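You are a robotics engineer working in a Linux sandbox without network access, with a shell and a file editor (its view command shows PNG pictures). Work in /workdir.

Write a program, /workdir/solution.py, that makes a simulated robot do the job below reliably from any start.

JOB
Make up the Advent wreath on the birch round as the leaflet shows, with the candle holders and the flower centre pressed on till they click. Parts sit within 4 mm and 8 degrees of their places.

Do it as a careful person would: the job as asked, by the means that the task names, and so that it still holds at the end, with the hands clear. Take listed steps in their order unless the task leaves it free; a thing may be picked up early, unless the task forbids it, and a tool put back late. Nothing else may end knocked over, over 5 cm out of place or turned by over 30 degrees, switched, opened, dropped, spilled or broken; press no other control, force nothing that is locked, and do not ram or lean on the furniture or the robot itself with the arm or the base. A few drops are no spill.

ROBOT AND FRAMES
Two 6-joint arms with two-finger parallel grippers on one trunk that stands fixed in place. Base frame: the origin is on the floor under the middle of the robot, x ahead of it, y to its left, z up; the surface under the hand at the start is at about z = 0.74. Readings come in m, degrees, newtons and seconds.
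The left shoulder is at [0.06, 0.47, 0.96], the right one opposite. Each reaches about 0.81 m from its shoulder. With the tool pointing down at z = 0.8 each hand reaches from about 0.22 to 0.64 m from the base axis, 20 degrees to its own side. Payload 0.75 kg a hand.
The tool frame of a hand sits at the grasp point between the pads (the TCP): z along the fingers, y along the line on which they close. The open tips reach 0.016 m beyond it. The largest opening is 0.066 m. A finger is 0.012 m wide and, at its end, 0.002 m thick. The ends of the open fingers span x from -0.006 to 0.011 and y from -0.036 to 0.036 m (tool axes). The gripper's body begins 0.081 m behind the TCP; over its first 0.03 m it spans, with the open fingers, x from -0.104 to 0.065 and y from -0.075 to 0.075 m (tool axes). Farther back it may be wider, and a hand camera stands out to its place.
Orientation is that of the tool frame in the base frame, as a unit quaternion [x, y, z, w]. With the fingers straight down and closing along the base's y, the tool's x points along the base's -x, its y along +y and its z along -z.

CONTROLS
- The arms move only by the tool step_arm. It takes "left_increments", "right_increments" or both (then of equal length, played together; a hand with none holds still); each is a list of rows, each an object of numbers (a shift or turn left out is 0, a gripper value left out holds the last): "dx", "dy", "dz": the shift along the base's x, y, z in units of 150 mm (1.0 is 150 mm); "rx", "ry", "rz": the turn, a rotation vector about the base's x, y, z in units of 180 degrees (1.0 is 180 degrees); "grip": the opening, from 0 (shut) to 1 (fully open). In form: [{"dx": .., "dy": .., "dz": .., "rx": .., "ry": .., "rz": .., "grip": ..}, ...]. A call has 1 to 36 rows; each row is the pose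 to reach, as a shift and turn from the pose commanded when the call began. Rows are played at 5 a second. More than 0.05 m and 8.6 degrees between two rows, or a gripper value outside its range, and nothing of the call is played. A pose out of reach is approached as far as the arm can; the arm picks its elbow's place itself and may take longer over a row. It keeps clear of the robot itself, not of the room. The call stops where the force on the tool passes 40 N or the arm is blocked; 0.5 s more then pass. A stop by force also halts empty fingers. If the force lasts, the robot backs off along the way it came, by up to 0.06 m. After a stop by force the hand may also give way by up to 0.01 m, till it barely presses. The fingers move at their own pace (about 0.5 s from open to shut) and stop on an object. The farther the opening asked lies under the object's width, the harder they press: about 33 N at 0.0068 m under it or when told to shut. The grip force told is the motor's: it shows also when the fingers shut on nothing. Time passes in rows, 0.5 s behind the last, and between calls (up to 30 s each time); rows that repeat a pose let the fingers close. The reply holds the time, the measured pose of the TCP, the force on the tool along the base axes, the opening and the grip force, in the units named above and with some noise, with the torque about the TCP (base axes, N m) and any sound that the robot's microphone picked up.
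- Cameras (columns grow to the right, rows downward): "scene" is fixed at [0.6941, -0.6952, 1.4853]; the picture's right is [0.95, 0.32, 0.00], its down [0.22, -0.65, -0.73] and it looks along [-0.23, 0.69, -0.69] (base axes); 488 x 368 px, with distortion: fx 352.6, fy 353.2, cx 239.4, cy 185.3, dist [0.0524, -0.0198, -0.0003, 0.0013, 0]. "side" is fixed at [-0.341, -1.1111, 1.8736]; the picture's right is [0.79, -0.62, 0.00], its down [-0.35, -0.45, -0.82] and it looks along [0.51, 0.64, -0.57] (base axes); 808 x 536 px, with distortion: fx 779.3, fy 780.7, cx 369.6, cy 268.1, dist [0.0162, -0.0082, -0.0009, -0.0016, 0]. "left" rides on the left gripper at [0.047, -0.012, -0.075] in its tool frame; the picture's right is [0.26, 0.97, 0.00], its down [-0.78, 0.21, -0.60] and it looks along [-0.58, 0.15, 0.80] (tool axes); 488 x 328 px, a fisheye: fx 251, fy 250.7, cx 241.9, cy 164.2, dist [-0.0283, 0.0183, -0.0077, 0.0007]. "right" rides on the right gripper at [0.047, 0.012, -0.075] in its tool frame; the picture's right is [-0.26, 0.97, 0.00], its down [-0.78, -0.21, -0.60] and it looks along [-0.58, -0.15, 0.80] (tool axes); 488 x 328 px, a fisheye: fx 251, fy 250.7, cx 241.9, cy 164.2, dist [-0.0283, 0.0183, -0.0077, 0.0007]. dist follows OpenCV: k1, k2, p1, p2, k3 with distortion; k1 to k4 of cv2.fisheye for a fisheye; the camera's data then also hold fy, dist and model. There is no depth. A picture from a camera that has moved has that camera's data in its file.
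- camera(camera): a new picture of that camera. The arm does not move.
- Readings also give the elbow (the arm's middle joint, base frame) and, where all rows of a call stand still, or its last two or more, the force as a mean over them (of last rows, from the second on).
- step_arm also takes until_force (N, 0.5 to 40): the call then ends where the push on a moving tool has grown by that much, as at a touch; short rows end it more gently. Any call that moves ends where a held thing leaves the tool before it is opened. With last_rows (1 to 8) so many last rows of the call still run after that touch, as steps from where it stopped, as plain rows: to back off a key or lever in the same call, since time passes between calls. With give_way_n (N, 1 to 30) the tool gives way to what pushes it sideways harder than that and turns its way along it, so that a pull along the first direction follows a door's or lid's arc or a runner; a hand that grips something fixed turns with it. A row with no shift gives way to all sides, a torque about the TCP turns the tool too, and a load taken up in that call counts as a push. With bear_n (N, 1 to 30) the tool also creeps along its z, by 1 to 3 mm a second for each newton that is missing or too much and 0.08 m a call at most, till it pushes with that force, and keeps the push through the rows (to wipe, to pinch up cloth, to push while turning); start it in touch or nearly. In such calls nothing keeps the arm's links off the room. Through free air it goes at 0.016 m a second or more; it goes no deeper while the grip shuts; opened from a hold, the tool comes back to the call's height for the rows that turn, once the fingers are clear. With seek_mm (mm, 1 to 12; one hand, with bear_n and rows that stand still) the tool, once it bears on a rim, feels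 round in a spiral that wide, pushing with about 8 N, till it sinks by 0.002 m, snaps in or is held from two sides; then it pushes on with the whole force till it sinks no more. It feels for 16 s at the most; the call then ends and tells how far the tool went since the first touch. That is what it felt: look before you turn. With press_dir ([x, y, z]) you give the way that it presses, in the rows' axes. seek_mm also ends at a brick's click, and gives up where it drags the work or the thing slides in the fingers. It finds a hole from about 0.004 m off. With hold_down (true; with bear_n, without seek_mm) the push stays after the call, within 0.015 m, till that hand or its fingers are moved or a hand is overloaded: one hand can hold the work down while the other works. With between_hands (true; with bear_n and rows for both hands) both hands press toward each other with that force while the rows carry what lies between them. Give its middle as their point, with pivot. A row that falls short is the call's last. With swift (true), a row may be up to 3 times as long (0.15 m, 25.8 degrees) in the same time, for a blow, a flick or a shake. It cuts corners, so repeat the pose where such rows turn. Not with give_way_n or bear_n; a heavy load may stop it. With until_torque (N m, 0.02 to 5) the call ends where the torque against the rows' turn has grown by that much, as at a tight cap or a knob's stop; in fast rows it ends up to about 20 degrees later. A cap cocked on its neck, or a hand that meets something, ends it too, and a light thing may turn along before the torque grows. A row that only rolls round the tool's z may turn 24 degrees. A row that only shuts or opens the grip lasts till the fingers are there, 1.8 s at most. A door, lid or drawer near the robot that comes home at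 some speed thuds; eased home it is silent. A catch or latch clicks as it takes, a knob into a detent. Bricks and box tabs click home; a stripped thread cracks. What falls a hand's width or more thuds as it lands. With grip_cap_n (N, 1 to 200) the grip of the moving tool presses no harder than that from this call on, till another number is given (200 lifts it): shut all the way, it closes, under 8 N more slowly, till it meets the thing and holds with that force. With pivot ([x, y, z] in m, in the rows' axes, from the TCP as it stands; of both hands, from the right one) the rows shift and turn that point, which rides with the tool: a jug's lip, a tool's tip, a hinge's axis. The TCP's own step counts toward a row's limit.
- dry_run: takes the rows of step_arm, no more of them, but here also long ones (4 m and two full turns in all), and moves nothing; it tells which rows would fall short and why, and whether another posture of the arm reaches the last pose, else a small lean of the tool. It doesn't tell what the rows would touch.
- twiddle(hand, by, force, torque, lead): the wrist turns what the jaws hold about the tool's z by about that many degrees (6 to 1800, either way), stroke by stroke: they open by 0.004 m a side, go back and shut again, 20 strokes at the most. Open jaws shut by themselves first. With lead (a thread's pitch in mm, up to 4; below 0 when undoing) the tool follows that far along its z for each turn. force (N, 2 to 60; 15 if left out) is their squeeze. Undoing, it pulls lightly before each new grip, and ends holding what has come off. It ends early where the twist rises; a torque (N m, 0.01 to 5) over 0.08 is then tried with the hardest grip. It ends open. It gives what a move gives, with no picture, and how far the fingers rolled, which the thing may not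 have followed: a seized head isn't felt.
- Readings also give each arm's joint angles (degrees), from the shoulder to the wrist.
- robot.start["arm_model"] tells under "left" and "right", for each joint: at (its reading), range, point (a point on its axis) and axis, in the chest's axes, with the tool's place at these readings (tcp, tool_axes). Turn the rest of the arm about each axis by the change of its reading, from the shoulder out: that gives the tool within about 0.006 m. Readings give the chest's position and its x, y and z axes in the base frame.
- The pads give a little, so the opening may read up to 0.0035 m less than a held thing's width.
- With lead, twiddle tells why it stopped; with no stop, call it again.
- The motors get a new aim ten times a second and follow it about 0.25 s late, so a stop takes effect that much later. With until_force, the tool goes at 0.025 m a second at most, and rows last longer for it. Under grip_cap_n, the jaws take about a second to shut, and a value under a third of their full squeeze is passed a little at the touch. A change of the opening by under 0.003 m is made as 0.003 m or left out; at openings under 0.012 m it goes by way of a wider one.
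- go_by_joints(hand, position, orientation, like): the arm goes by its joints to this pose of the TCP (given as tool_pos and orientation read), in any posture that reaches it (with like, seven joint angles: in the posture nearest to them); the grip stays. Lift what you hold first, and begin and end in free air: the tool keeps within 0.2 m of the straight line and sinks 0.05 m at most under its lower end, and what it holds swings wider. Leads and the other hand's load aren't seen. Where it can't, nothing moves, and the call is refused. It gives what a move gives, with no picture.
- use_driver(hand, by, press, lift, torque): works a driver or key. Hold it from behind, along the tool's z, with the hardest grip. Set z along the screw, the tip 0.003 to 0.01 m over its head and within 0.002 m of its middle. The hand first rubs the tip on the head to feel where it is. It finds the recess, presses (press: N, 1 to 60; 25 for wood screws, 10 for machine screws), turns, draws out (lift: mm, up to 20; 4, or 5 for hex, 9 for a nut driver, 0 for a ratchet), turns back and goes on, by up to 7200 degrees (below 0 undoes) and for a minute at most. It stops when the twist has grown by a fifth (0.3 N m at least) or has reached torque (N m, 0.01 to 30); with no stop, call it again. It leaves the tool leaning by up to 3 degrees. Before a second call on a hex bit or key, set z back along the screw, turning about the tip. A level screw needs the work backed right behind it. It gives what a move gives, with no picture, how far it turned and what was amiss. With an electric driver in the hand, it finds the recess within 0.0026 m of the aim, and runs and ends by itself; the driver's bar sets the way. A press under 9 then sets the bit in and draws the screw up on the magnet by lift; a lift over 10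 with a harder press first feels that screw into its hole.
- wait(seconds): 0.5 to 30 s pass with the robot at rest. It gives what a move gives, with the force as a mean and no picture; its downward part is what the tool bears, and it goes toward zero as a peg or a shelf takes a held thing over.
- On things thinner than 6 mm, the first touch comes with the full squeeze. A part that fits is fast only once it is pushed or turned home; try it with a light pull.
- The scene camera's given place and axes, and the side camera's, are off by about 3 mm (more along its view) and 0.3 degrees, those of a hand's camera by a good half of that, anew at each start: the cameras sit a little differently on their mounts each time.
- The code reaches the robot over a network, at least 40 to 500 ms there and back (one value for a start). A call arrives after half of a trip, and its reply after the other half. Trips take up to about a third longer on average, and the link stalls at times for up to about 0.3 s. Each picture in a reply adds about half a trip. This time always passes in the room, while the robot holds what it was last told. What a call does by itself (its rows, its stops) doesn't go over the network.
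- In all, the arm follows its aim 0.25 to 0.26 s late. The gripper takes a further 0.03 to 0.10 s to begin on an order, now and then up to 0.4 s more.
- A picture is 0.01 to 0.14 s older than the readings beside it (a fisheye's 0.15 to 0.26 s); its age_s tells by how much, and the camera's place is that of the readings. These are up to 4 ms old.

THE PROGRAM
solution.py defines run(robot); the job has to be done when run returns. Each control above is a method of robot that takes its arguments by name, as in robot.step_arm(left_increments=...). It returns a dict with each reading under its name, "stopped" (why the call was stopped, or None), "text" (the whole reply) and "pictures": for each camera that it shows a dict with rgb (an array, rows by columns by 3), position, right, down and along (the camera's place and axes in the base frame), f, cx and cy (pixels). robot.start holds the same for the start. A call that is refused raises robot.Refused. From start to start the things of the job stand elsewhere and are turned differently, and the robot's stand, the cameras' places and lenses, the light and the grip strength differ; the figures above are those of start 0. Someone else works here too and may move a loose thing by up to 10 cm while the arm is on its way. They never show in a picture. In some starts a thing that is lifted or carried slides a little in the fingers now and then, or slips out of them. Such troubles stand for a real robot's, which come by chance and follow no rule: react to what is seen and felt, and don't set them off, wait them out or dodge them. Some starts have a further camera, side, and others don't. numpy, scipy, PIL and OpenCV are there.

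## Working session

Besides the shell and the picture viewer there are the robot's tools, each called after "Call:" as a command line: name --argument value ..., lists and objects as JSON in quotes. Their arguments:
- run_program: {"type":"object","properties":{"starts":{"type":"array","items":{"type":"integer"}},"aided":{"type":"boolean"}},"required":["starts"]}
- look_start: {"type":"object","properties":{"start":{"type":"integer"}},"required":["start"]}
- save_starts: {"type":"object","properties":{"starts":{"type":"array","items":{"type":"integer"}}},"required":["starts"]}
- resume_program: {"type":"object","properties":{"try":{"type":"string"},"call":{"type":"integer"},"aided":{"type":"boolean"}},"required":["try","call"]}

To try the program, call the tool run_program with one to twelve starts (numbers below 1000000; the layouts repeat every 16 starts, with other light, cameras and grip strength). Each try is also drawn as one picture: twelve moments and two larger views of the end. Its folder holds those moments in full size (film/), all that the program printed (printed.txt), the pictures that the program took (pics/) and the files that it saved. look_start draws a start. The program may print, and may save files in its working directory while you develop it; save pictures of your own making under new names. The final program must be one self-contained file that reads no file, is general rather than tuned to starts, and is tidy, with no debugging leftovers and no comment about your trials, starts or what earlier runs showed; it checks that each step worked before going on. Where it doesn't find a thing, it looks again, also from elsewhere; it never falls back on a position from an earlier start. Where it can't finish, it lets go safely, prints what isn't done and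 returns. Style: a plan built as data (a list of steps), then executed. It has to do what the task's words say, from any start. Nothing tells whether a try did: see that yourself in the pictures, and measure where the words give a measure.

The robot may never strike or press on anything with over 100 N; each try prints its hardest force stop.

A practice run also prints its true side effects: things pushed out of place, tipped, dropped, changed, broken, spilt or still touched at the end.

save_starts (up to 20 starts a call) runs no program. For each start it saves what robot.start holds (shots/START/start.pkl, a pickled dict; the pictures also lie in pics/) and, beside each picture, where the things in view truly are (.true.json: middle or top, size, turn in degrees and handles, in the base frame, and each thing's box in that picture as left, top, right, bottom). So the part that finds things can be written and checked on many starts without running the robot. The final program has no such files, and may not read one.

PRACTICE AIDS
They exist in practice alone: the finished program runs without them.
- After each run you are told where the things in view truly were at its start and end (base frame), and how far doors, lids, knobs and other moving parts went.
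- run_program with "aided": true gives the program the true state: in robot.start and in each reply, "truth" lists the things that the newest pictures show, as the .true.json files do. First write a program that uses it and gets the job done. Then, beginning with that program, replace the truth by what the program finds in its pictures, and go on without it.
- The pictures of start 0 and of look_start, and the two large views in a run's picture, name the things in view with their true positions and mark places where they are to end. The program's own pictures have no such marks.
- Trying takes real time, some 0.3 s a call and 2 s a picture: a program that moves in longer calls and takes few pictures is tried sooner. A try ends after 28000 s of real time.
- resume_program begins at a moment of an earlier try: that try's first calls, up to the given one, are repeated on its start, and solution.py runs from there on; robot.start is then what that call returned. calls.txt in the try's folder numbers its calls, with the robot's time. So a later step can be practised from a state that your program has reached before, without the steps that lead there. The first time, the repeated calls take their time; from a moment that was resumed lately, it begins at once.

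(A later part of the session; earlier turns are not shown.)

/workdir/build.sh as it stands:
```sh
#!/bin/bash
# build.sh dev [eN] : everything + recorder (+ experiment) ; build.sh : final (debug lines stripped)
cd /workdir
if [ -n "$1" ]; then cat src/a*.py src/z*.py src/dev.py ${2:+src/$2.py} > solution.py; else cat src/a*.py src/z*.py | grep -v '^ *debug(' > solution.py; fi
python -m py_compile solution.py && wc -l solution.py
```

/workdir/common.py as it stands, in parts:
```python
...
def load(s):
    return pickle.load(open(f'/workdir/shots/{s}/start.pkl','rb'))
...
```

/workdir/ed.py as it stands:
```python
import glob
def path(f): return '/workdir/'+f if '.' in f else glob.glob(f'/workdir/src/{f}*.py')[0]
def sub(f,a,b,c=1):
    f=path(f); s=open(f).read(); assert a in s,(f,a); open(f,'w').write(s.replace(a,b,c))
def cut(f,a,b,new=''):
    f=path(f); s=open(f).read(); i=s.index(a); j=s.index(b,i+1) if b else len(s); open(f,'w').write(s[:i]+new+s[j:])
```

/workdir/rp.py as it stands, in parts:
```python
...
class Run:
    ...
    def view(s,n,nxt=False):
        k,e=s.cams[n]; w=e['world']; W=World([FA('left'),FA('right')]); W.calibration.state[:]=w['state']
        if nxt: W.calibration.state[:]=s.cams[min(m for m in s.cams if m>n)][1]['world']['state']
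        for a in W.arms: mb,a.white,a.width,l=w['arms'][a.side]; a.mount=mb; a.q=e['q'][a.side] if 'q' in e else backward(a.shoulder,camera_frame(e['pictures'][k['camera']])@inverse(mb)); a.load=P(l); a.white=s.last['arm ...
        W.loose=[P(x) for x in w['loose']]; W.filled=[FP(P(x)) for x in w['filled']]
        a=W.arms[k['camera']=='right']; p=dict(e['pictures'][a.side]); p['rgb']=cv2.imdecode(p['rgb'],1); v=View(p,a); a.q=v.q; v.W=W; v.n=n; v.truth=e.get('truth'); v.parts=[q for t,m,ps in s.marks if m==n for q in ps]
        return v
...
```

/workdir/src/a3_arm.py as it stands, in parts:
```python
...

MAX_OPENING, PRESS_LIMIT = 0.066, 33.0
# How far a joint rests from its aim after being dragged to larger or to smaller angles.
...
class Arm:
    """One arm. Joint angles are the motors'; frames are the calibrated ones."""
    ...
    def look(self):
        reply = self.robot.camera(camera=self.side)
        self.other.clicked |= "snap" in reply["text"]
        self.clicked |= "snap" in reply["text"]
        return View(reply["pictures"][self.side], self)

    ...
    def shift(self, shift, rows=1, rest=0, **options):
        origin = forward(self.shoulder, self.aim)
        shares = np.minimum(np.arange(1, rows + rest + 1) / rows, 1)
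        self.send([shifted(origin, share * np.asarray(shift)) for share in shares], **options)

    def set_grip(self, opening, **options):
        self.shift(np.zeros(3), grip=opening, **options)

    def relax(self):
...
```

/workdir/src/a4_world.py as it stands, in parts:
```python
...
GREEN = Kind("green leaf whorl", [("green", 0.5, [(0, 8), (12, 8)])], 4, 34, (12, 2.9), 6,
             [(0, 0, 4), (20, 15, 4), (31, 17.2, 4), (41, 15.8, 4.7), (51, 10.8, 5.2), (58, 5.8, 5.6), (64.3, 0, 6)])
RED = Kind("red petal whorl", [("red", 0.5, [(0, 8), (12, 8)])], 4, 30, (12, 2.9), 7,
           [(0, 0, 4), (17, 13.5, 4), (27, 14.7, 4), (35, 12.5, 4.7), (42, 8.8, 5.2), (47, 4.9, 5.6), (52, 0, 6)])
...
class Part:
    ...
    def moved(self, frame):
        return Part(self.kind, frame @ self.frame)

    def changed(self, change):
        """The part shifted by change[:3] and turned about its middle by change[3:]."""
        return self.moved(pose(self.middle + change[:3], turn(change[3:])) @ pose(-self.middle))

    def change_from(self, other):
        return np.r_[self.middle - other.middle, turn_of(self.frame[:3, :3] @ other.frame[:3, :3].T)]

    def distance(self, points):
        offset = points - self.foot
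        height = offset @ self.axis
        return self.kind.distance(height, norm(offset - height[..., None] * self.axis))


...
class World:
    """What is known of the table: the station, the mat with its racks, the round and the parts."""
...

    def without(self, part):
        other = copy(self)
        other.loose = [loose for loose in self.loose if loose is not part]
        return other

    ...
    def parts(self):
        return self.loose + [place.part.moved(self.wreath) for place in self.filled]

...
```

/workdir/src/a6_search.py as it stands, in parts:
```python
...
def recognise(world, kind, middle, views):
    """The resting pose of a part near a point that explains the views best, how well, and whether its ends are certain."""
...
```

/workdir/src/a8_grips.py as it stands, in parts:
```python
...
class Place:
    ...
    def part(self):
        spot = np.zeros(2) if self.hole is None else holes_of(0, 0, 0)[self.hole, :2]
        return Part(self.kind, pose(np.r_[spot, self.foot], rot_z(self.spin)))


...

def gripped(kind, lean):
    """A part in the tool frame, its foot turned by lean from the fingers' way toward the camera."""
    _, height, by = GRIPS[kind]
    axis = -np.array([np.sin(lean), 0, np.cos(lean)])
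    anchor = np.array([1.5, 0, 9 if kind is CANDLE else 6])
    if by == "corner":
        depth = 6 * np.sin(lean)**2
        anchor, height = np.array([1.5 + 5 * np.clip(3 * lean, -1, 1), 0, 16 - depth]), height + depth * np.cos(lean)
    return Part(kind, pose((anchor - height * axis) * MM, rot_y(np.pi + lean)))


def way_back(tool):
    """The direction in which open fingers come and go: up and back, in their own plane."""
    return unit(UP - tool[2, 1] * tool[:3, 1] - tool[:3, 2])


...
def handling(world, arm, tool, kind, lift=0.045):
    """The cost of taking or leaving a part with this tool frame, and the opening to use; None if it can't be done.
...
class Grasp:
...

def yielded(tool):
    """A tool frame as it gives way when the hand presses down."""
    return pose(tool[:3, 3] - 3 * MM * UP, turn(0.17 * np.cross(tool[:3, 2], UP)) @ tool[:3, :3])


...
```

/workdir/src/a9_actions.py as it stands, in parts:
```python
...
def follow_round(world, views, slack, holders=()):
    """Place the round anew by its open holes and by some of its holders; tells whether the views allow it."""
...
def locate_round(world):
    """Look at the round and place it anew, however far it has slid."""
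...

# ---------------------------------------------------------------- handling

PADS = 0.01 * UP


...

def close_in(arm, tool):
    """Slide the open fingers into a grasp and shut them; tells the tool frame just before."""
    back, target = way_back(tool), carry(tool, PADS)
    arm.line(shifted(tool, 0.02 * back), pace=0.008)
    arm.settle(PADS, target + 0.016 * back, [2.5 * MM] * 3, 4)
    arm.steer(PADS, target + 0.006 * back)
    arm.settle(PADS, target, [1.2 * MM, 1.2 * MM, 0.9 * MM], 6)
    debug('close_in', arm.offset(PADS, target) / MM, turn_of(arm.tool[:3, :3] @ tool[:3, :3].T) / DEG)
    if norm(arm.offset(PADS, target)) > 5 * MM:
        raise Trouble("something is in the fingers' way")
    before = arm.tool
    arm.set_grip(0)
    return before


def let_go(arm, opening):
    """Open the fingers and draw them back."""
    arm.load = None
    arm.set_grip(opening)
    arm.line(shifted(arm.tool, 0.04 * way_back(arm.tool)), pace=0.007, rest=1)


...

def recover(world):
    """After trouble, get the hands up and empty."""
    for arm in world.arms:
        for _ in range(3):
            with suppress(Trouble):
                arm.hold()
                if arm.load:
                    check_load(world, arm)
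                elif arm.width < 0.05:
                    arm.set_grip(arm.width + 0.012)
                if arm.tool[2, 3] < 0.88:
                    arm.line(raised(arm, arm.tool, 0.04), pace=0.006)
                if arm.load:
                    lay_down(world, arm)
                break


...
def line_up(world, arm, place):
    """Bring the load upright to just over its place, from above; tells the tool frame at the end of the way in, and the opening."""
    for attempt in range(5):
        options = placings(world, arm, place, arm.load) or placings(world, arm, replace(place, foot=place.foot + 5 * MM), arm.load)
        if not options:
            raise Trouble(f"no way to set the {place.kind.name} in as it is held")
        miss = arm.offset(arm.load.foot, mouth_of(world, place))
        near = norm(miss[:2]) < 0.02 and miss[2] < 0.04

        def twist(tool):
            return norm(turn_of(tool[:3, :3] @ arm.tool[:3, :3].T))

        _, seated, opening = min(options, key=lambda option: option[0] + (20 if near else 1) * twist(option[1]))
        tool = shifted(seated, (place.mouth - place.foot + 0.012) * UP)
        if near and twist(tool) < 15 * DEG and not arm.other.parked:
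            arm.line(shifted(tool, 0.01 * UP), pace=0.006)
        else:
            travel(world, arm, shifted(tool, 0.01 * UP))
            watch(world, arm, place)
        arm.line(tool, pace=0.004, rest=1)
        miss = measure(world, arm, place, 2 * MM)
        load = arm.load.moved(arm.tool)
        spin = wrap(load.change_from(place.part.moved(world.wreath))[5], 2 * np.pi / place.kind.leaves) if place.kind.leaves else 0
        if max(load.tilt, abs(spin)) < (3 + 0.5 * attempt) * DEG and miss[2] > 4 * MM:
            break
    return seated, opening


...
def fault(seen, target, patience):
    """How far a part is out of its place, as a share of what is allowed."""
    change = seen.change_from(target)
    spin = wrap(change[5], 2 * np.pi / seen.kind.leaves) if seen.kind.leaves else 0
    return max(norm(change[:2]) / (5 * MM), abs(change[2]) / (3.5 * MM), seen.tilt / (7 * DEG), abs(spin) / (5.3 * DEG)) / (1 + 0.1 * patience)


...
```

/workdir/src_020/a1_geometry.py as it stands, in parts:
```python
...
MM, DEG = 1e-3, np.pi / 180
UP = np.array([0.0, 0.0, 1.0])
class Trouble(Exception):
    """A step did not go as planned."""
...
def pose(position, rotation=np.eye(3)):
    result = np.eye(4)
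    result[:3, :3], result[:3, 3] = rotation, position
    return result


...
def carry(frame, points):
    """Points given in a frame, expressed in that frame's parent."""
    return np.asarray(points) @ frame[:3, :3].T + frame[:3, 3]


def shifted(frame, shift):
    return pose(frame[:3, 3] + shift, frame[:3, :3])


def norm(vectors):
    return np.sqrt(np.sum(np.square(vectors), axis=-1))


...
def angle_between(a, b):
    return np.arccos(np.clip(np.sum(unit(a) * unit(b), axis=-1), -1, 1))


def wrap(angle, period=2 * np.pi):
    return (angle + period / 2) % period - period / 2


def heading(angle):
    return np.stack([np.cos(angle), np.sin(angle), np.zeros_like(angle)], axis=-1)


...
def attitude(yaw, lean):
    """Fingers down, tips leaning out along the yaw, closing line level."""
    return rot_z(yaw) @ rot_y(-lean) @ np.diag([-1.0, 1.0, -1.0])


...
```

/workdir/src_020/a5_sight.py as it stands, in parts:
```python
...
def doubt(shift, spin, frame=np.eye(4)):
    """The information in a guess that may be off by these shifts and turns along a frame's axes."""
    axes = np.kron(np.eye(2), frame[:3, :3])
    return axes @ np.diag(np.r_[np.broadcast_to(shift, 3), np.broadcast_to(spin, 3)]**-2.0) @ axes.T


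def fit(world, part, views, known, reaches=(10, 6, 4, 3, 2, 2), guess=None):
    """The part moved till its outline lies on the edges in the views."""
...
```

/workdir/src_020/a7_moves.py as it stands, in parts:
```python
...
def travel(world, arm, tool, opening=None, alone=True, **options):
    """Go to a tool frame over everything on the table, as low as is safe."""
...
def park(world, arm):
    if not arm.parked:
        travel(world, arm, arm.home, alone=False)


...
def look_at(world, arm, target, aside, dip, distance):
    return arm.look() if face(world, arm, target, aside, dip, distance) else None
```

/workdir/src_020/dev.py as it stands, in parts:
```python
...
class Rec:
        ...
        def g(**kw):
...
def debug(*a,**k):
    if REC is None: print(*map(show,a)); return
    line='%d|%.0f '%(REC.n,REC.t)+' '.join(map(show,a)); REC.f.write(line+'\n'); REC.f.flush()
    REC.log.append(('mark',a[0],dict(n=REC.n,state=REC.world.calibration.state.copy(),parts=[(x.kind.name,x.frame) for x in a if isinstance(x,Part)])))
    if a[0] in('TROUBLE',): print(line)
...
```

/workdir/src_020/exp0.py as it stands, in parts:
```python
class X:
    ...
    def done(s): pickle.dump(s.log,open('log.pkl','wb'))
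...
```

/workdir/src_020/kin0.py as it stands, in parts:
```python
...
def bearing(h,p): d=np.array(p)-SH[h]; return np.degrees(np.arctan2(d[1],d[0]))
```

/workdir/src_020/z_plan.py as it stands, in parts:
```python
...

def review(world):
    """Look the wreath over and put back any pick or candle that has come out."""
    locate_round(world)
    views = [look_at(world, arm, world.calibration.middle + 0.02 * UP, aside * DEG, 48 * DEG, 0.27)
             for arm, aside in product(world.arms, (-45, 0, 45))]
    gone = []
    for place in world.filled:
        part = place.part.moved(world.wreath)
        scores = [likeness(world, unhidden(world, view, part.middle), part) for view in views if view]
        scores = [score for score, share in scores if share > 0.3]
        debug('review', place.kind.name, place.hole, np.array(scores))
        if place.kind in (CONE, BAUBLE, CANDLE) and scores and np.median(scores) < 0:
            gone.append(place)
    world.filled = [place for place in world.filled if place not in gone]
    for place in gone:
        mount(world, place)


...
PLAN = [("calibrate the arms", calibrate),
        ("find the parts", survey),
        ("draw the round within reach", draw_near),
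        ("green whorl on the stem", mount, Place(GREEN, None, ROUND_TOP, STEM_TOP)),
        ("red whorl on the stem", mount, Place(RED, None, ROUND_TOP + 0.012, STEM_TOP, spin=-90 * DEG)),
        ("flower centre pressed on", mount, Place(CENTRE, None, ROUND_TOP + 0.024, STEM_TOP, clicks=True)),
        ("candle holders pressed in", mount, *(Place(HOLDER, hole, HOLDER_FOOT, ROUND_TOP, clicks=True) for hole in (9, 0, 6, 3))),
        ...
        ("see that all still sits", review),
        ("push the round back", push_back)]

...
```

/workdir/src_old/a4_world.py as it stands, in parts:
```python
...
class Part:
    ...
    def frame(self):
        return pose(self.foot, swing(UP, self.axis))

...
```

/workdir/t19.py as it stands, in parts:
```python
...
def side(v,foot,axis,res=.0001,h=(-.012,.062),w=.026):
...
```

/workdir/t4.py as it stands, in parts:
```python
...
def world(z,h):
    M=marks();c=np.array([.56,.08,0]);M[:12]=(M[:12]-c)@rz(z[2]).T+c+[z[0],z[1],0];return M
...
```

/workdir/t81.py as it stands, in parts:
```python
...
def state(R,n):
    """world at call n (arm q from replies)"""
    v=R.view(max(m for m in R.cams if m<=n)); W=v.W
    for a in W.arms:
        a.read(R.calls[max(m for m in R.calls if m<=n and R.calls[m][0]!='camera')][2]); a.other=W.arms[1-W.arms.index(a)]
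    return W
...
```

```bash
cd /workdir; cat > t94.py <<'E'
"""red whorl spin through a run"""
from rp import *
for d in sys.argv[1:]:
    R=Run(d); out=''
    for t,n,ps in R.marks:
        if t=='placed' and n in R.cams and ps[0].kind is not GREEN:
            V=[R.view(n-1),R.view(n)]; W=V[-1].W
            if len(W.filled)<2: continue
            out+=' %s@%d'%(ps[0].kind.name.split()[-2][:4]+ps[0].kind.name.split()[-1][:1],n)
            for f in W.filled[:2]:
                t=f.part.moved(W.wreath); VV=[v.without(*V[0].fingers,*(p.points for p in W.parts if not p.kind.leaves)) for v in V]
                s=fit(W,t,VV,doubt([1*MM,1*MM,2*MM],(1*DEG,1*DEG,8*DEG)),(10,8,6,4,2,2)); out+=' %.0f'%(s.change_from(t)[5]/DEG)
    print(d,out)
E
python t94.py 020_start61 020_start49 020_start50; python dl2.py 020_start61 100-520 | cut -c1-200; cat src/a5_sight.py
```

```text
020_start61  petaw@170 -2 -1 flowc@207 -2 -1 candh@247 -2 -1 candh@290 -2 -1 candh@379 -1 -6 candh@419 -2 -7 conep@452 -2 -7 conep@488 -0 -6 conep@530 -0 -6 conep@585 -0 -6 baubp@627 2 -5 baubp@667 -2 -7 baubp@701 -1 -7 baubp@789 -2 -7 redc@836 -2 -7 redc@884 -1 -6 redc@926 -0 -6 redc@964 -3 -6
020_start49  petaw@164 5 2 flowc@203 5 3 candh@280 10 5 candh@336 1 -1 candh@375 4 -1 candh@417 5 -0 candh@465 3 -1 conep@498 3 -1 conep@544 6 -1 conep@595 4 -1 conep@688 3 -2 baubp@725 6 -0 baubp@761 4 -0 baubp@798 4 -0 baubp@835 3 -1 redc@877 3 -1 redc@914 4 -1 redc@956 3 -1 redc@998 3 -1
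020_start50  petaw@308 -1 -3 flowc@355 -1 -3 candh@418 -1 -3 candh@463 -1 -3 candh@515 -1 -3 candh@552 -0 -3 conep@584 0 -1 conep@625 -0 -3 conep@659 0 -3 conep@800 1 -2 baubp@836 4 -2 baubp@880 -1 -3 baubp@920 0 -3 baubp@961 1 -3 redc@1012 2 -2 redc@1046 1 -2 redc@1086 -2 -3 redc@1127 1 -2

129 placed [-0.3 -0.2 0.3 -0.2 -0. -1.8] [0.94, 0.89] False <[484.2 56.8 773.3] tilt 0 az 2>
134 MOVE red petal whorl None right 35.00 2.26
170 placed [-0.5 -0.5 0.8 -0.2 -0.3 -1.2] [0.86, 0.86] False <[483. 55.7 785.8] tilt 0 az -88>
175 MOVE flower centre None right 30.00 3.19 SNAP@202
207 placed [-0.2 -0.3 0.3 -2. 1. -1.8] [0.97, 0.95] True <[483.1 55.1 797.3] tilt 2 az 63>
213 MOVE candle holder 9 left 35.00 4.16 SNAP@242
247 placed [0.3 -0.6 0.7 1.9 1.1 0.4] [0.9, 0.87] True <[559.9 -12.3 759.8] tilt 2 az -60>
252 MOVE candle holder 0 left 15.00 1.55 SNAP@285
290 placed [0.7 0.1 0.7 0. 2.1 -0.] [0.97, 0.8] True <[551.6 132.8 759.7] tilt 2 az -1>
295 MOVE candle holder 6 left 15.00 1.67 304# stopped in row 10 (left hand): the held thing left the tool; the commanded pose is now the measured one ['st
304 TROUBLE stopped in row 10 (left hand): the held thing left the tool; the commanded pose is now the measured one
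317 search 3 [0]
321 TURN <[534.1 103.1 775.] tilt 48 az -20> left 67.60 7.45
338 laid <[283. 127.5 743.4] tilt 51 az 0>
344 MOVE candle holder 6 left 25.00 2.23 SNAP@374
379 placed [1.3 -1.4 -0.7 3.1 2. -0.1] [0.94, 0.72] True <[415.9 -23.1 758.3] tilt 4 az -56>
384 MOVE candle holder 3 left 25.00 3.18 SNAP@414
419 placed [-0.4 0.6 0. -1.6 -0.6 -0.1] [0.95, 0.86] True <[407.3 123.1 759.] tilt 2 az 111>
424 MOVE pine cone pick 10 left 35.00 2.22
452 placed [0.5 0.1 -1.9 -1. -0.7 0.] [0.71, 0.89] False <[585.8 34. 756.1] tilt 1 az 124>
457 MOVE pine cone pick 7 left 30.00 1.98
488 placed [0.6 0.3 -0.9 -1.3 0.7 0.1] [0.72, 0.88] False <[463.7 -47. 757.1] tilt 1 az 61>
495 MOVE pine cone pick 1 left 25.00 2.21


# ------------------------------------------------------------------- sight

def outline(view, part, spacing=3.0):
    """For each piece: its colour and roughness, points on its share of the silhouette, and their normals in the picture."""
    hulls = []
    for colour, rough, points in part.kind.pieces:
        points = carry(part.frame, points)
        pixels = view.project(points)
        order = cv2.convexHull(np.float32(pixels), returnPoints=False)[:, 0]
        order = np.r_[order, order[0]]
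        edges = np.diff(pixels[order], axis=0)
        hulls.append((colour, rough, points[order], pixels[order[:-1]], edges, unit(edges[:, ::-1] * [1, -1])))
    for colour, rough, points, corners, edges, normals in hulls:
        way = np.r_[0, np.cumsum(norm(edges))]
        stops = np.arange(0, way[-1], spacing)
        rim = np.stack([np.interp(stops, way, axis) for axis in points.T], -1)
        pixels, free = view.project(rim), np.ones(len(rim), bool)
        for *_, other, _, outward in hulls:
            if other is not corners:
                free &= (pixels @ outward.T - np.sum(other * outward, 1)).max(1) > 1.5
        if free.any():
            yield colour, rough, rim[free], normals[np.searchsorted(way, stops[free], "right") - 1]
    if faces(view, part) > 0.2:
        rim = carry(part.frame, lathe(part.kind.bore[None], int(8 + 3 * part.kind.bore[1] / MM)))
        pixels = view.project(rim)
        normals = unit((np.roll(pixels, 1, 0) - np.roll(pixels, -1, 0))[:, ::-1] * [1, -1])
        yield "bore", 0.03 * part.kind.bore[1], rim, normals * np.sign(normals[0] @ (pixels[0] - pixels.mean(0)))


def faces(view, part):
    """How squarely a part's bore is turned to a camera."""
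    if part.kind.bore is None:
        return -1
    height = part.kind.bore[0]
    return unit(view.eye - part.foot - height * part.axis) @ part.axis * np.sign(height - part.kind.middle)


def trace(world, view, part, reach):
    """Outline points and normals, how far along these the picture has its edge, and how surely."""
    found, steps = [], np.arange(-2 * reach - 10, 2 * reach + 11) / 2
    for colour, rough, points, normals in outline(view, part):
        lines = view.project(points)[:, None] + steps[:, None] * normals[:, None]
        clear, shades = cv2.erode(sample(view.clear, lines), np.ones((1, 5))), sample(view.smooth, lines)
        span = 5 if colour == "scales" else 3
        own = cv2.blur(sample(view.colours[colour], lines), (2 * span - 1, 1))
        drop = np.clip(np.roll(own, span, 1) - np.roll(own, -span, 1), 0, 2) / 2
        sharp = norm(np.gradient(shades, axis=1)) / (norm(shades) + 40) / 0.03
        strength = drop if colour == "scales" else np.minimum(2 * drop, 1) * (sharp + 0.3 * drop)
        best = 10 + np.argmax((strength * np.exp(-0.5 * (steps / reach)**2))[:, 10:-10], 1)
        left, peak, right = (strength[np.arange(len(best)), best + k] for k in (-1, 0, 1))
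        offset = steps[best] + 0.5 * np.clip((right - left) / (2 * np.maximum(2 * peak - left - right, 1e-6)), -1, 1)
        sure = np.minimum(peak * 2, 1) * clear[np.arange(len(best)), best] * clear[:, len(steps) // 2]
        sure *= world.in_sight(view.eye, points)
        noise = 0.45 + rough * view.focal[0] / norm(part.middle - view.eye)
        found.append(np.c_[points, normals, offset, sure, np.full(len(best), noise)])
    return np.vstack(found)


def doubt(shift, spin, frame=np.eye(4)):
    """The information in a guess that may be off by these shifts and turns along a frame's axes."""
    axes = np.kron(np.eye(2), frame[:3, :3])
    return axes @ np.diag(np.r_[np.broadcast_to(shift, 3), np.broadcast_to(spin, 3)]**-2.0) @ axes.T


def fit(world, part, views, known, reaches=(10, 6, 4, 3, 2, 2), guess=None):
    """The part moved till its outline lies on the edges in the views."""
    guess = guess or part
    for reach in reaches:
        slopes, rows = [], []
        for view in views:
            found = trace(world, view, part, reach)
            points, normals = found[:, :3], found[:, 3:5]
            push = np.stack([np.sum((view.project(points + d) - view.project(points)) * normals, 1) / 1e-5
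                             for d in np.eye(3) * 1e-5], -1)
            slopes.append(np.c_[push, np.cross(points - part.middle, push)])
            rows.append(found[:, 5:])
        slope, (offset, sure, noise) = np.vstack(slopes), np.vstack(rows).T
        change, astray = np.zeros(6), part.change_from(guess)
        for tolerance in (reach / 2, 1.5, 1.5):
            weighted = slope.T * sure / (1 + ((offset - slope @ change) / noise / tolerance)**2) / noise**2 / 3
            change = np.linalg.solve(known + weighted @ slope, weighted @ offset - known @ astray)
        part = part.changed(change)
    return part


def agreement(world, view, part):
    """The share of a part's visible outline that lies right on edges."""
    found = trace(world, view, part, 3)
    offset, sure, noise = found[:, 5:].T
    shown = sample(view.clear, view.project(found[:, :3])[None])[0] * world.in_sight(view.eye, found[:, :3])
    return np.sum(sure * np.exp(-0.5 * (offset / noise)**2)) / (shown.sum() + 5)


def likeness(world, view, part):
    """How well a part's pieces are filled with their colours, less the spill around; and the share in view."""
    pixels = [view.project(carry(part.frame, points)) for *_, points in part.kind.pieces]
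    labels = np.zeros(view.clear.shape, np.uint8)
    for label, piece in enumerate(pixels, 1):
        fill(labels, piece, label)
    inside = np.nonzero(cv2.erode(labels, disc(3)) * view.clear)
    around = (cv2.dilate(labels, disc(11)) > 0) & (cv2.dilate(labels, disc(3)) == 0)
    own = np.choose(labels[inside] - 1, [np.clip(view.colours[colour][inside], -1, 1) for colour, *_ in part.kind.pieces])
    behind = view.eye + view.rays(np.transpose(inside[::-1])) * norm(part.middle - view.eye)
    own = own[(own > 0) | world.in_sight(view.eye, behind)]
    spill = np.sum((np.maximum(view.colours[part.kind.colour], 0) * view.clear)[around]) / (view.clear[around].sum() + 20)
    area = cv2.contourArea(cv2.convexHull(np.float32(np.vstack(pixels))))
    return own.sum() / (len(own) + 20) - spill, len(own) / max(area, len(own), 1)
```

```bash
cd /workdir; sed -n 1,125p src/a2_views.py; cat src/e12.py
```

```text
# ------------------------------------------------------------------- views

def camera_frame(picture):
    axes = np.array([picture["right"], picture["down"], picture["along"]], float).T
    return pose(picture["position"], Rotation.from_matrix(axes).as_matrix())


class View:
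    """A hand camera's picture, placed by the arm's calibration."""

    def __init__(self, picture, arm):
        self.rgb, self.arm, self.width = picture["rgb"], arm, arm.width
        self.focal = np.array([picture["f"], picture["fy"]])
        self.centre = np.array([picture["cx"], picture["cy"]])
        self.lens = np.r_[np.asarray(picture["dist"], float)[::-1], 1.0]
        self.q = arm.q
        self.place()

    def frame_for(self, errors):
        tool = forward(self.arm.shoulder, self.q + errors[:6])
        return tool @ pose(errors[6:9], turn(errors[9:12])) @ self.arm.mount

    def place(self):
        self.tool = forward(self.arm.shoulder, self.q + self.arm.errors[:6])
        self.frame = self.frame_for(self.arm.errors)
        self.eye = self.frame[:3, 3]
        return self

    def project(self, points, frame=None):
        frame = self.frame if frame is None else frame
        local = (np.asarray(points) - frame[:3, 3]) @ frame[:3, :3]
        off_axis = np.maximum(norm(local[..., :2]), 1e-12)
        angle = np.minimum(np.arctan2(off_axis, local[..., 2]), 1.5)
        radius = angle * np.polyval(self.lens, angle**2)
        return self.centre + self.focal * local[..., :2] * (radius / off_axis)[..., None]

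    def rays(self, pixels):
        flat = (np.asarray(pixels, float) - self.centre) / self.focal
        radius = angle = np.maximum(norm(flat), 1e-12)
        for _ in range(4):
            angle = radius / np.polyval(self.lens, angle**2)
        local = np.concatenate([flat * (np.sin(angle) / radius)[..., None], np.cos(angle)[..., None]], -1)
        return local @ self.frame[:3, :3].T

    def on_level(self, pixels, z):
        rays = self.rays(pixels)
        return self.eye + rays * ((z - self.eye[2]) / np.minimum(rays[..., 2], -1e-3))[..., None]

    @cached_property
    def smooth(self):
        return blur(self.rgb, 0.7)

    @cached_property
    def tones(self):
        """Log red/green, log blue/green and log green, each against the mat's."""
        red, green, blue = cv2.split(np.log(self.smooth + 6) - self.arm.white)
        return red - green, blue - green, green

    @property
    def fingers(self):
        return [carry(self.tool, finger_points(self.width, side)) for side in (-1, 1)]

    @cached_property
    def clear(self):
        """1 where neither a finger nor the lens hood is in the way."""
        mask = np.zeros(self.rgb.shape[:2], np.uint8)
        cv2.circle(mask, self.centre.astype(int).tolist(), 256, 1, -1)
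        for finger in self.fingers:
            fill(mask, self.project(finger), 0)
        return cv2.erode(mask, disc(5), borderValue=0).astype(np.float32)

    def without(self, *bodies):
        """This view with convex bodies, given by points, masked out as well."""
        other, mask = copy(self), self.clear.copy()
        for points in bodies:
            fill(mask, self.project(points), 0)
        other.clear = cv2.erode(mask, disc(3))
        return other

    @cached_property
    def colours(self):
        """For each colour of the parts, from -1 (surely not) to 1 (surely)."""
        red, blue, green = self.tones
        across, down = np.gradient(np.log(np.exp(green) + 0.1))
        a, b, c = (blur(product, 2.2) for product in (across * across, down * down, across * down))
        grain = np.sqrt(np.maximum((a + b) / 2 - np.hypot((a - b) / 2, c), 0))
        grain = np.log(cv2.medianBlur(np.clip(grain * 1275, 0, 255).astype(np.uint8), 13) / np.float32(1275) + 0.005)
        soft_red, soft_blue = blur(red, 1.5), blur(blue, 1.5)
        tests = {"green": [(-0.17 - red) / 0.1],
                 "red": [(red - 0.75) / 0.2, (blue + 0.7) / 0.15],
                 "pink": [(red - 0.39) / 0.08, (0.95 - red) / 0.1, (blue + 0.2 + 0.35 * red) / 0.1],
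                 "brass": [(-0.6 - blue) / 0.15, (red - 0.05) / 0.1, (-blue - red) / 0.1],
                 "scales": [(grain + 3.2) / 0.4, (soft_red - 0.07) / 0.04, (0.42 - soft_red) / 0.06, (soft_blue + 0.33) / 0.06]}
        colours = {name: np.clip(np.min(margins, axis=0), -1, 1) for name, margins in tests.items()}
        for name, glint in (("pink", (red > -0.03) & (blue > 0.03) & (green > -0.6)), ("brass", green > 0)):
            colours[name] = np.where(glint, cv2.morphologyEx(colours[name], cv2.MORPH_CLOSE, disc(21)), colours[name])
        return {**colours, "pin": (red - blue) / 0.15, "bore": -np.log(norm(self.smooth) + 30) / 0.3}


def disc(size):
    return cv2.getStructuringElement(cv2.MORPH_ELLIPSE, (size, size))


def blur(image, sigma):
    return cv2.GaussianBlur(np.float32(image), (0, 0), sigma)


def fill(image, pixels, value):
    cv2.fillConvexPoly(image, cv2.convexHull(np.int32(np.clip(pixels, -2000, 2000) * 16)), value, shift=4)


def sample(image, pixels):
    """An image's values at a table of pixels; 0 outside it."""
    return cv2.remap(image, np.float32(pixels), None, cv2.INTER_LINEAR)


def find_dots(view):
    """Dark spots on bare wood: column, row and area of each."""
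    grey = blur(view.rgb @ np.float32([0.45, 0.45, 0.1]), 0.7)
    ground = cv2.morphologyEx(grey, cv2.MORPH_CLOSE, disc(25))
    dark = (grey < 0.68 * ground) & (ground > 60)
    count, labels, boxes, _ = cv2.connectedComponentsWithStats(dark.astype(np.uint8))
    dots = []
    for label in range(1, count):
def overview(world):
    debug('review')
    for arm in world.arms:
        for aside in (-45,0,45): look_at(world,arm,world.calibration.middle+.02*UP,aside*DEG,48*DEG,.27)
def main(robot):
    world = World([Arm(robot, "left"), Arm(robot, "right")])
    for done, (name, action, *details) in enumerate(PLAN[:-1]+[('review',overview)]+PLAN[-1:]+[('review',overview)]):
        try:
            action(world, *details)
        except Trouble as trouble:
            debug('TROUBLE','STEP FAILED',name,trouble)
            recover(world)
            if done<3: break
        except Exception:
            debug('TROUBLE',traceback.format_exc()[-600:]); recover(world)
    for arm in world.arms:
        with suppress(Trouble):
            park(world, arm)
```

```bash
cd /workdir; cat > p5.py <<'E'
from ed import *
sub('a3','''    def set_grip(self, opening, **options):
        self.shift(np.zeros(3), grip=opening, **options)
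''','''    def set_grip(self, opening, squeeze=FULL_SQUEEZE):
        self.shift(np.zeros(3), grip=opening, grip_cap_n=squeeze)
''')
sub('a3','MAX_OPENING, PRESS_LIMIT = 0.066, 33.0','MAX_OPENING, PRESS_LIMIT, FULL_SQUEEZE = 0.066, 33.0, 200')
sub('a4','''    def without(self, part):
''','''    def leafless(self):
        other = copy(self)
        other.filled = [place for place in self.filled if not place.kind.leaves]
        return other

    def without(self, part):
''')
sub('a4','''    @property
    def tilt(self):''','''    def spin_from(self, other):
        """How far a whorl's leaves are turned from those of another."""
        return wrap(bearing(self.frame[:3, 0]) - bearing(other.frame[:3, 0]), 2 * np.pi / self.kind.leaves) if self.kind.leaves else 0

    @property
    def tilt(self):''') if False else None
sub('a4','''    def distance(self, points):
        offset = points - self.foot''','''    def spin_from(self, other):
        """How far a whorl's leaves are turned from those of another; 0 for round parts."""
        return wrap(bearing(self.frame[:3, 0]) - bearing(other.frame[:3, 0]), 2 * np.pi / self.kind.leaves) if self.kind.leaves else 0

    def distance(self, points):
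        offset = points - self.foot''')
sub('a8','''def yielded(tool):''','''def leaf_grasps(world, whorl):
    """All ways to take a leaf of a whorl on the stem by its edges, near the tip."""
    found, bare, kind = [], world.leafless(), whorl.kind
    for arm, leaf, outward, lean in product(world.arms, range(kind.leaves), (False, True), np.arange(-10, 41, 10) * DEG):
        way = bearing(whorl.frame[:3, 0]) + 2 * np.pi * leaf / kind.leaves
        spot = whorl.foot + (kind.radius - 4 * MM) * heading(way) + 1.5 * MM * UP
        tool = pose(spot, attitude(way + np.pi * (not outward), lean)) @ pose(-fingertip(lean) * MM)
        if result := handling(bare, arm, shifted(tool, 1.5 * MM * UP), kind):
            found.append(Grasp(result[0] + outward * (lean / (25 * DEG))**2, result[1], arm, tool))
    return found


def yielded(tool):''')
sub('a8','''def gripped(kind, lean):''','''def fingertip(lean):
    """The lowest point of the fingertips in the tool frame, in mm."""
    return np.array([1.5 + 5 * np.clip(3 * lean, -1, 1), 0, 16])


def gripped(kind, lean):''')
sub('a8','''np.array([1.5 + 5 * np.clip(3 * lean, -1, 1), 0, 16 - depth]), height''','''fingertip(lean) - depth * UP, height''')
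sub('a9','def close_in(arm, tool):','def close_in(arm, tool, squeeze=FULL_SQUEEZE):')
sub('a9','''    arm.set_grip(0)
    return before''','''    arm.set_grip(0, squeeze)
    return before''')
sub('a9','''        spin = wrap(load.change_from(place.part.moved(world.wreath))[5], 2 * np.pi / place.kind.leaves) if place.kind.leaves else 0
        if max(load.tilt, abs(spin)) <''','''        if max(load.tilt, abs(load.spin_from(place.part.moved(world.wreath)))) <''')
sub('a9','''    spin = wrap(change[5], 2 * np.pi / seen.kind.leaves) if seen.kind.leaves else 0
''','')
sub('a9',', abs(spin) / (5.3 * DEG))',')')
sub('a9','''

# ---------------------------------------------------------------- handling
''','''

def sight_whorl(world, place):
    """Look from above at how a whorl is turned on the stem; None if it isn't made out."""
    views = [view for arm in world.arms if (view := look_at(world, arm, world.calibration.middle, 0, 62 * DEG, 0.23))]
    follow_round(world, views, 1 * MM, world.holders)
    target = place.part.moved(world.wreath)
    others = [part for part in world.parts if part.kind not in (GREEN, place.kind)]
    views = [view.without(*(carry(part.frame, points) for part in others for *_, points in part.kind.pieces)) for view in views]
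    seen, merit, _ = recognise(world, place.kind, target.middle, views)
    debug('whorl', seen, merit, seen.spin_from(target) / DEG, (seen.middle - target.middle) / MM)
    return seen if merit > 0.4 and norm(seen.middle - target.middle) < 5 * MM else None


# ---------------------------------------------------------------- handling
''')
sub('a9','''def recover(world):''','''def pinch_leaf(world, whorl):
    """Turn a whorl on the stem to a pose near its own, by closing the fingers lightly on where a leaf should be."""
    grasp = min(leaf_grasps(world, whorl), key=lambda grasp: grasp.cost, default=None)
    if grasp is None:
        raise Trouble(f"no leaf of the {whorl.kind.name} is in reach")
    world.tried.append(grasp.tool)
    travel(world.leafless(), grasp.arm, shifted(grasp.tool, 0.04 * way_back(grasp.tool)), opening=grasp.opening, rest=1)
    close_in(grasp.arm, grasp.tool, squeeze=2)
    debug('pinch', grasp.arm.side, grasp.cost, grasp.arm.width / MM, grasp.arm.reply[grasp.arm.side + '_grasp_force'], grasp.arm.look() and 0)
    let_go(grasp.arm, grasp.opening)


def recover(world):''')
sub('z_plan','''def review(world):''','''def straighten(world, kind, allowed):
    """Turn a whorl on the stem till its leaves lie as on the leaflet, within so many degrees if it can be done."""
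    place, spin = next(place for place in world.filled if place.kind is kind), 0
    for tries_left in range(6, -1, -1):
        try:
            seen = sight_whorl(world, place)
            if seen is None:
                locate_round(world)
                continue
            spin = seen.spin_from(place.part.moved(world.wreath))
            if abs(spin) < (allowed if tries_left > 3 else 6) * DEG:
                return
            if tries_left:
                pinch_leaf(world, seen.changed(np.r_[np.zeros(5), -np.clip(spin, -8 * DEG, 8 * DEG)]))
        except Trouble as trouble:
            debug('TROUBLE', trouble)
            recover(world)
    if abs(spin) > 8 * DEG:
        raise Trouble(f"the {kind.name} stays turned out of line")


def review(world):''')
sub('z_plan','''        ("red whorl on the stem"''','''        ("green leaves in line", straighten, GREEN, 3),
        ("red whorl on the stem"''')
sub('z_plan','''        ("flower centre pressed on"''','''        ("red petals in line", straighten, RED, 3),
        ("flower centre pressed on"''')
sub('z_plan','''        ("push the round back"''','''        ("green leaves still in line", straighten, GREEN, 6),
        ("red petals still in line", straighten, RED, 5.5),
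        ("push the round back"''')
E
PYTHONPATH=. python p5.py; cat > t95.py <<'E'
"""offline: whorl sighting in two review views, and leaf grasps at the end"""
from t81 import *
import time
for d in sorted(glob.glob('runs/020_start*')):
    R=Run(d.split('/')[1]); rv=[m for t,m,_ in R.marks if t=='review']
    V=[R.view(n) for n in sorted(R.cams) if n<=rv[0]][-6:]; W=state(R,rv[0]); out=''
    for f in W.filled[:2]:
        t=f.part.moved(W.wreath); others=[p for p in W.parts if p.kind not in (GREEN,f.kind)]; out+=' | '+f.kind.name[0]
        for pair in ((1,4),(0,5),(2,3)):
            vs=[V[i].without(*(carry(p.frame,q) for p in others for *_,q in p.kind.pieces)) for i in pair]
            s,m,_=recognise(W,f.kind,t.middle,vs); out+=' %.1f(m%.2f d%.0f)'%(s.spin_from(t)/DEG,m,norm(s.middle-t.middle)/MM)
        G=sorted(leaf_grasps(W,t),key=lambda g:g.cost); out+=' n%d'%len(G)
        if G: out+=' %s c%.1f l%.0f'%(G[0].arm.side[0],G[0].cost,angle_between(G[0].tool[:3,2],-UP)/DEG)
    print(d[-2:],out)
E
time python t95.py
```

```text
48  | g -4.1(m0.77 d0) -4.2(m0.79 d1) -4.1(m0.91 d2) n13 l c2.6 l30 | r -4.0(m1.30 d1) -4.0(m1.35 d1) -4.0(m1.35 d2) n34 l c0.9 l0
49  | g 3.9(m0.79 d1) 3.9(m0.83 d0) 3.4(m0.95 d2) n10 l c2.7 l30 | r -1.1(m1.31 d1) -1.2(m1.33 d1) -1.2(m1.32 d2) n23 l c0.9 l0
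50  | g 1.2(m0.78 d1) 1.2(m0.75 d1) 1.1(m0.90 d3) n12 l c2.6 l30 | r -2.1(m1.31 d1) -2.3(m1.32 d1) -2.2(m1.33 d4) n32 l c0.9 l0
53  | g 1.8(m0.85 d1) 2.0(m0.85 d1) 2.0(m0.94 d2) n14 l c2.3 l20 | r -0.1(m1.32 d1) -0.2(m1.34 d1) -0.1(m1.36 d2) n37 l c0.9 l10
55  | g 0.6(m0.71 d0) 0.5(m0.72 d0) 0.4(m0.78 d2) n13 l c2.5 l20 | r 5.4(m1.32 d0) 5.7(m1.34 d1) 5.5(m1.33 d3) n36 l c0.9 l0
56  | g -1.0(m0.78 d1) -0.9(m0.76 d1) -1.0(m0.88 d2) n12 l c2.6 l30 | r -0.8(m1.30 d1) -0.8(m1.34 d1) -0.7(m1.34 d3) n33 l c0.9 l0
57  | g 1.3(m0.82 d1) 1.3(m0.83 d0) 1.0(m0.87 d1) n13 l c2.6 l30 | r 2.8(m1.32 d1) 3.0(m1.35 d1) 3.0(m1.36 d4) n33 l c0.9 l0
58  | g 2.5(m0.77 d1) 2.9(m0.80 d1) 2.5(m0.91 d3) n13 l c2.6 l30 | r 0.5(m1.31 d1) 0.4(m1.32 d2) 0.7(m1.34 d2) n37 l c0.9 l0
59  | g -0.5(m0.86 d1) -0.5(m0.84 d2) -0.7(m0.95 d1) n13 l c2.5 l20 | r -0.8(m1.33 d2) -0.8(m1.34 d2) -0.7(m1.36 d3) n36 l c0.9 l0
61  | g -1.0(m0.77 d1) -0.9(m0.74 d1) -1.1(m0.86 d3) n10 l c2.7 l30 | r -6.2(m1.31 d1) -6.5(m1.33 d2) -6.4(m1.32 d4) n27 l c0.9 l0
62  | g 4.5(m0.79 d1) 4.6(m0.78 d1) 4.2(m0.88 d2) n11 l c2.7 l30 | r 4.5(m1.32 d0) 4.5(m1.34 d1) 4.5(m1.35 d4) n31 l c0.9 l0
63  | g -1.3(m0.79 d2) -1.0(m0.77 d1) -1.6(m0.87 d2) n11 l c2.7 l30 | r -4.1(m1.31 d1) -4.3(m1.33 d1) -4.3(m1.30 d5) n29 l c0.9 l0
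real	0m57.422s
user	0m55.426s
sys	0m0.455s
```

```bash
cd /workdir; cat > p6.py <<'E'
from ed import *
sub('a9','norm(seen.middle - target.middle) < 5 * MM else None','norm(seen.middle - target.middle) < 8 * MM else None')
sub('z_plan','if place.kind is kind), 0\n','if place.kind is kind), np.inf\n')
sub('z_plan','stays turned out of line','is not seen to lie in line')
E
PYTHONPATH=. python p6.py; cat > src/e13.py <<'E'
def twist(world, kind, angles):
    place=next(p for p in world.filled if p.kind is kind); seen=sight_whorl(world,place)
    for a in angles:
        t=place.part.moved(world.wreath); s0=seen.spin_from(t); want=s0+np.clip(a*DEG-s0,-8*DEG,8*DEG)
        pinch_leaf(world,seen.changed(np.r_[np.zeros(5),want-s0])); seen=sight_whorl(world,place)
        print(kind.name[0],'from %.1f want %.1f got %.1f'%(s0/DEG,want/DEG,seen.spin_from(place.part.moved(world.wreath))/DEG),end='; ')
def main(robot):
    world = World([Arm(robot, "left"), Arm(robot, "right")])
    P=PLAN[:4]+[('t',twist,GREEN,(7,0))]+PLAN[4:6]+[('t',twist,RED,(-7,0))]+PLAN[6:8]+[('t',twist,RED,(7,0)),('t',twist,GREEN,(-7,0))]+PLAN[-3:-1]
    for done, (name, action, *details) in enumerate(P):
        try:
            action(world, *details)
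        except Trouble as trouble:
            debug('TROUBLE','STEP FAILED',name,trouble)
            recover(world)
            if done<3: break
        except Exception:
            debug('TROUBLE',traceback.format_exc()[-600:]); recover(world)
    for arm in world.arms:
        with suppress(Trouble):
            park(world, arm)
E
./build.sh dev e13
```

```text
2184 solution.py
```

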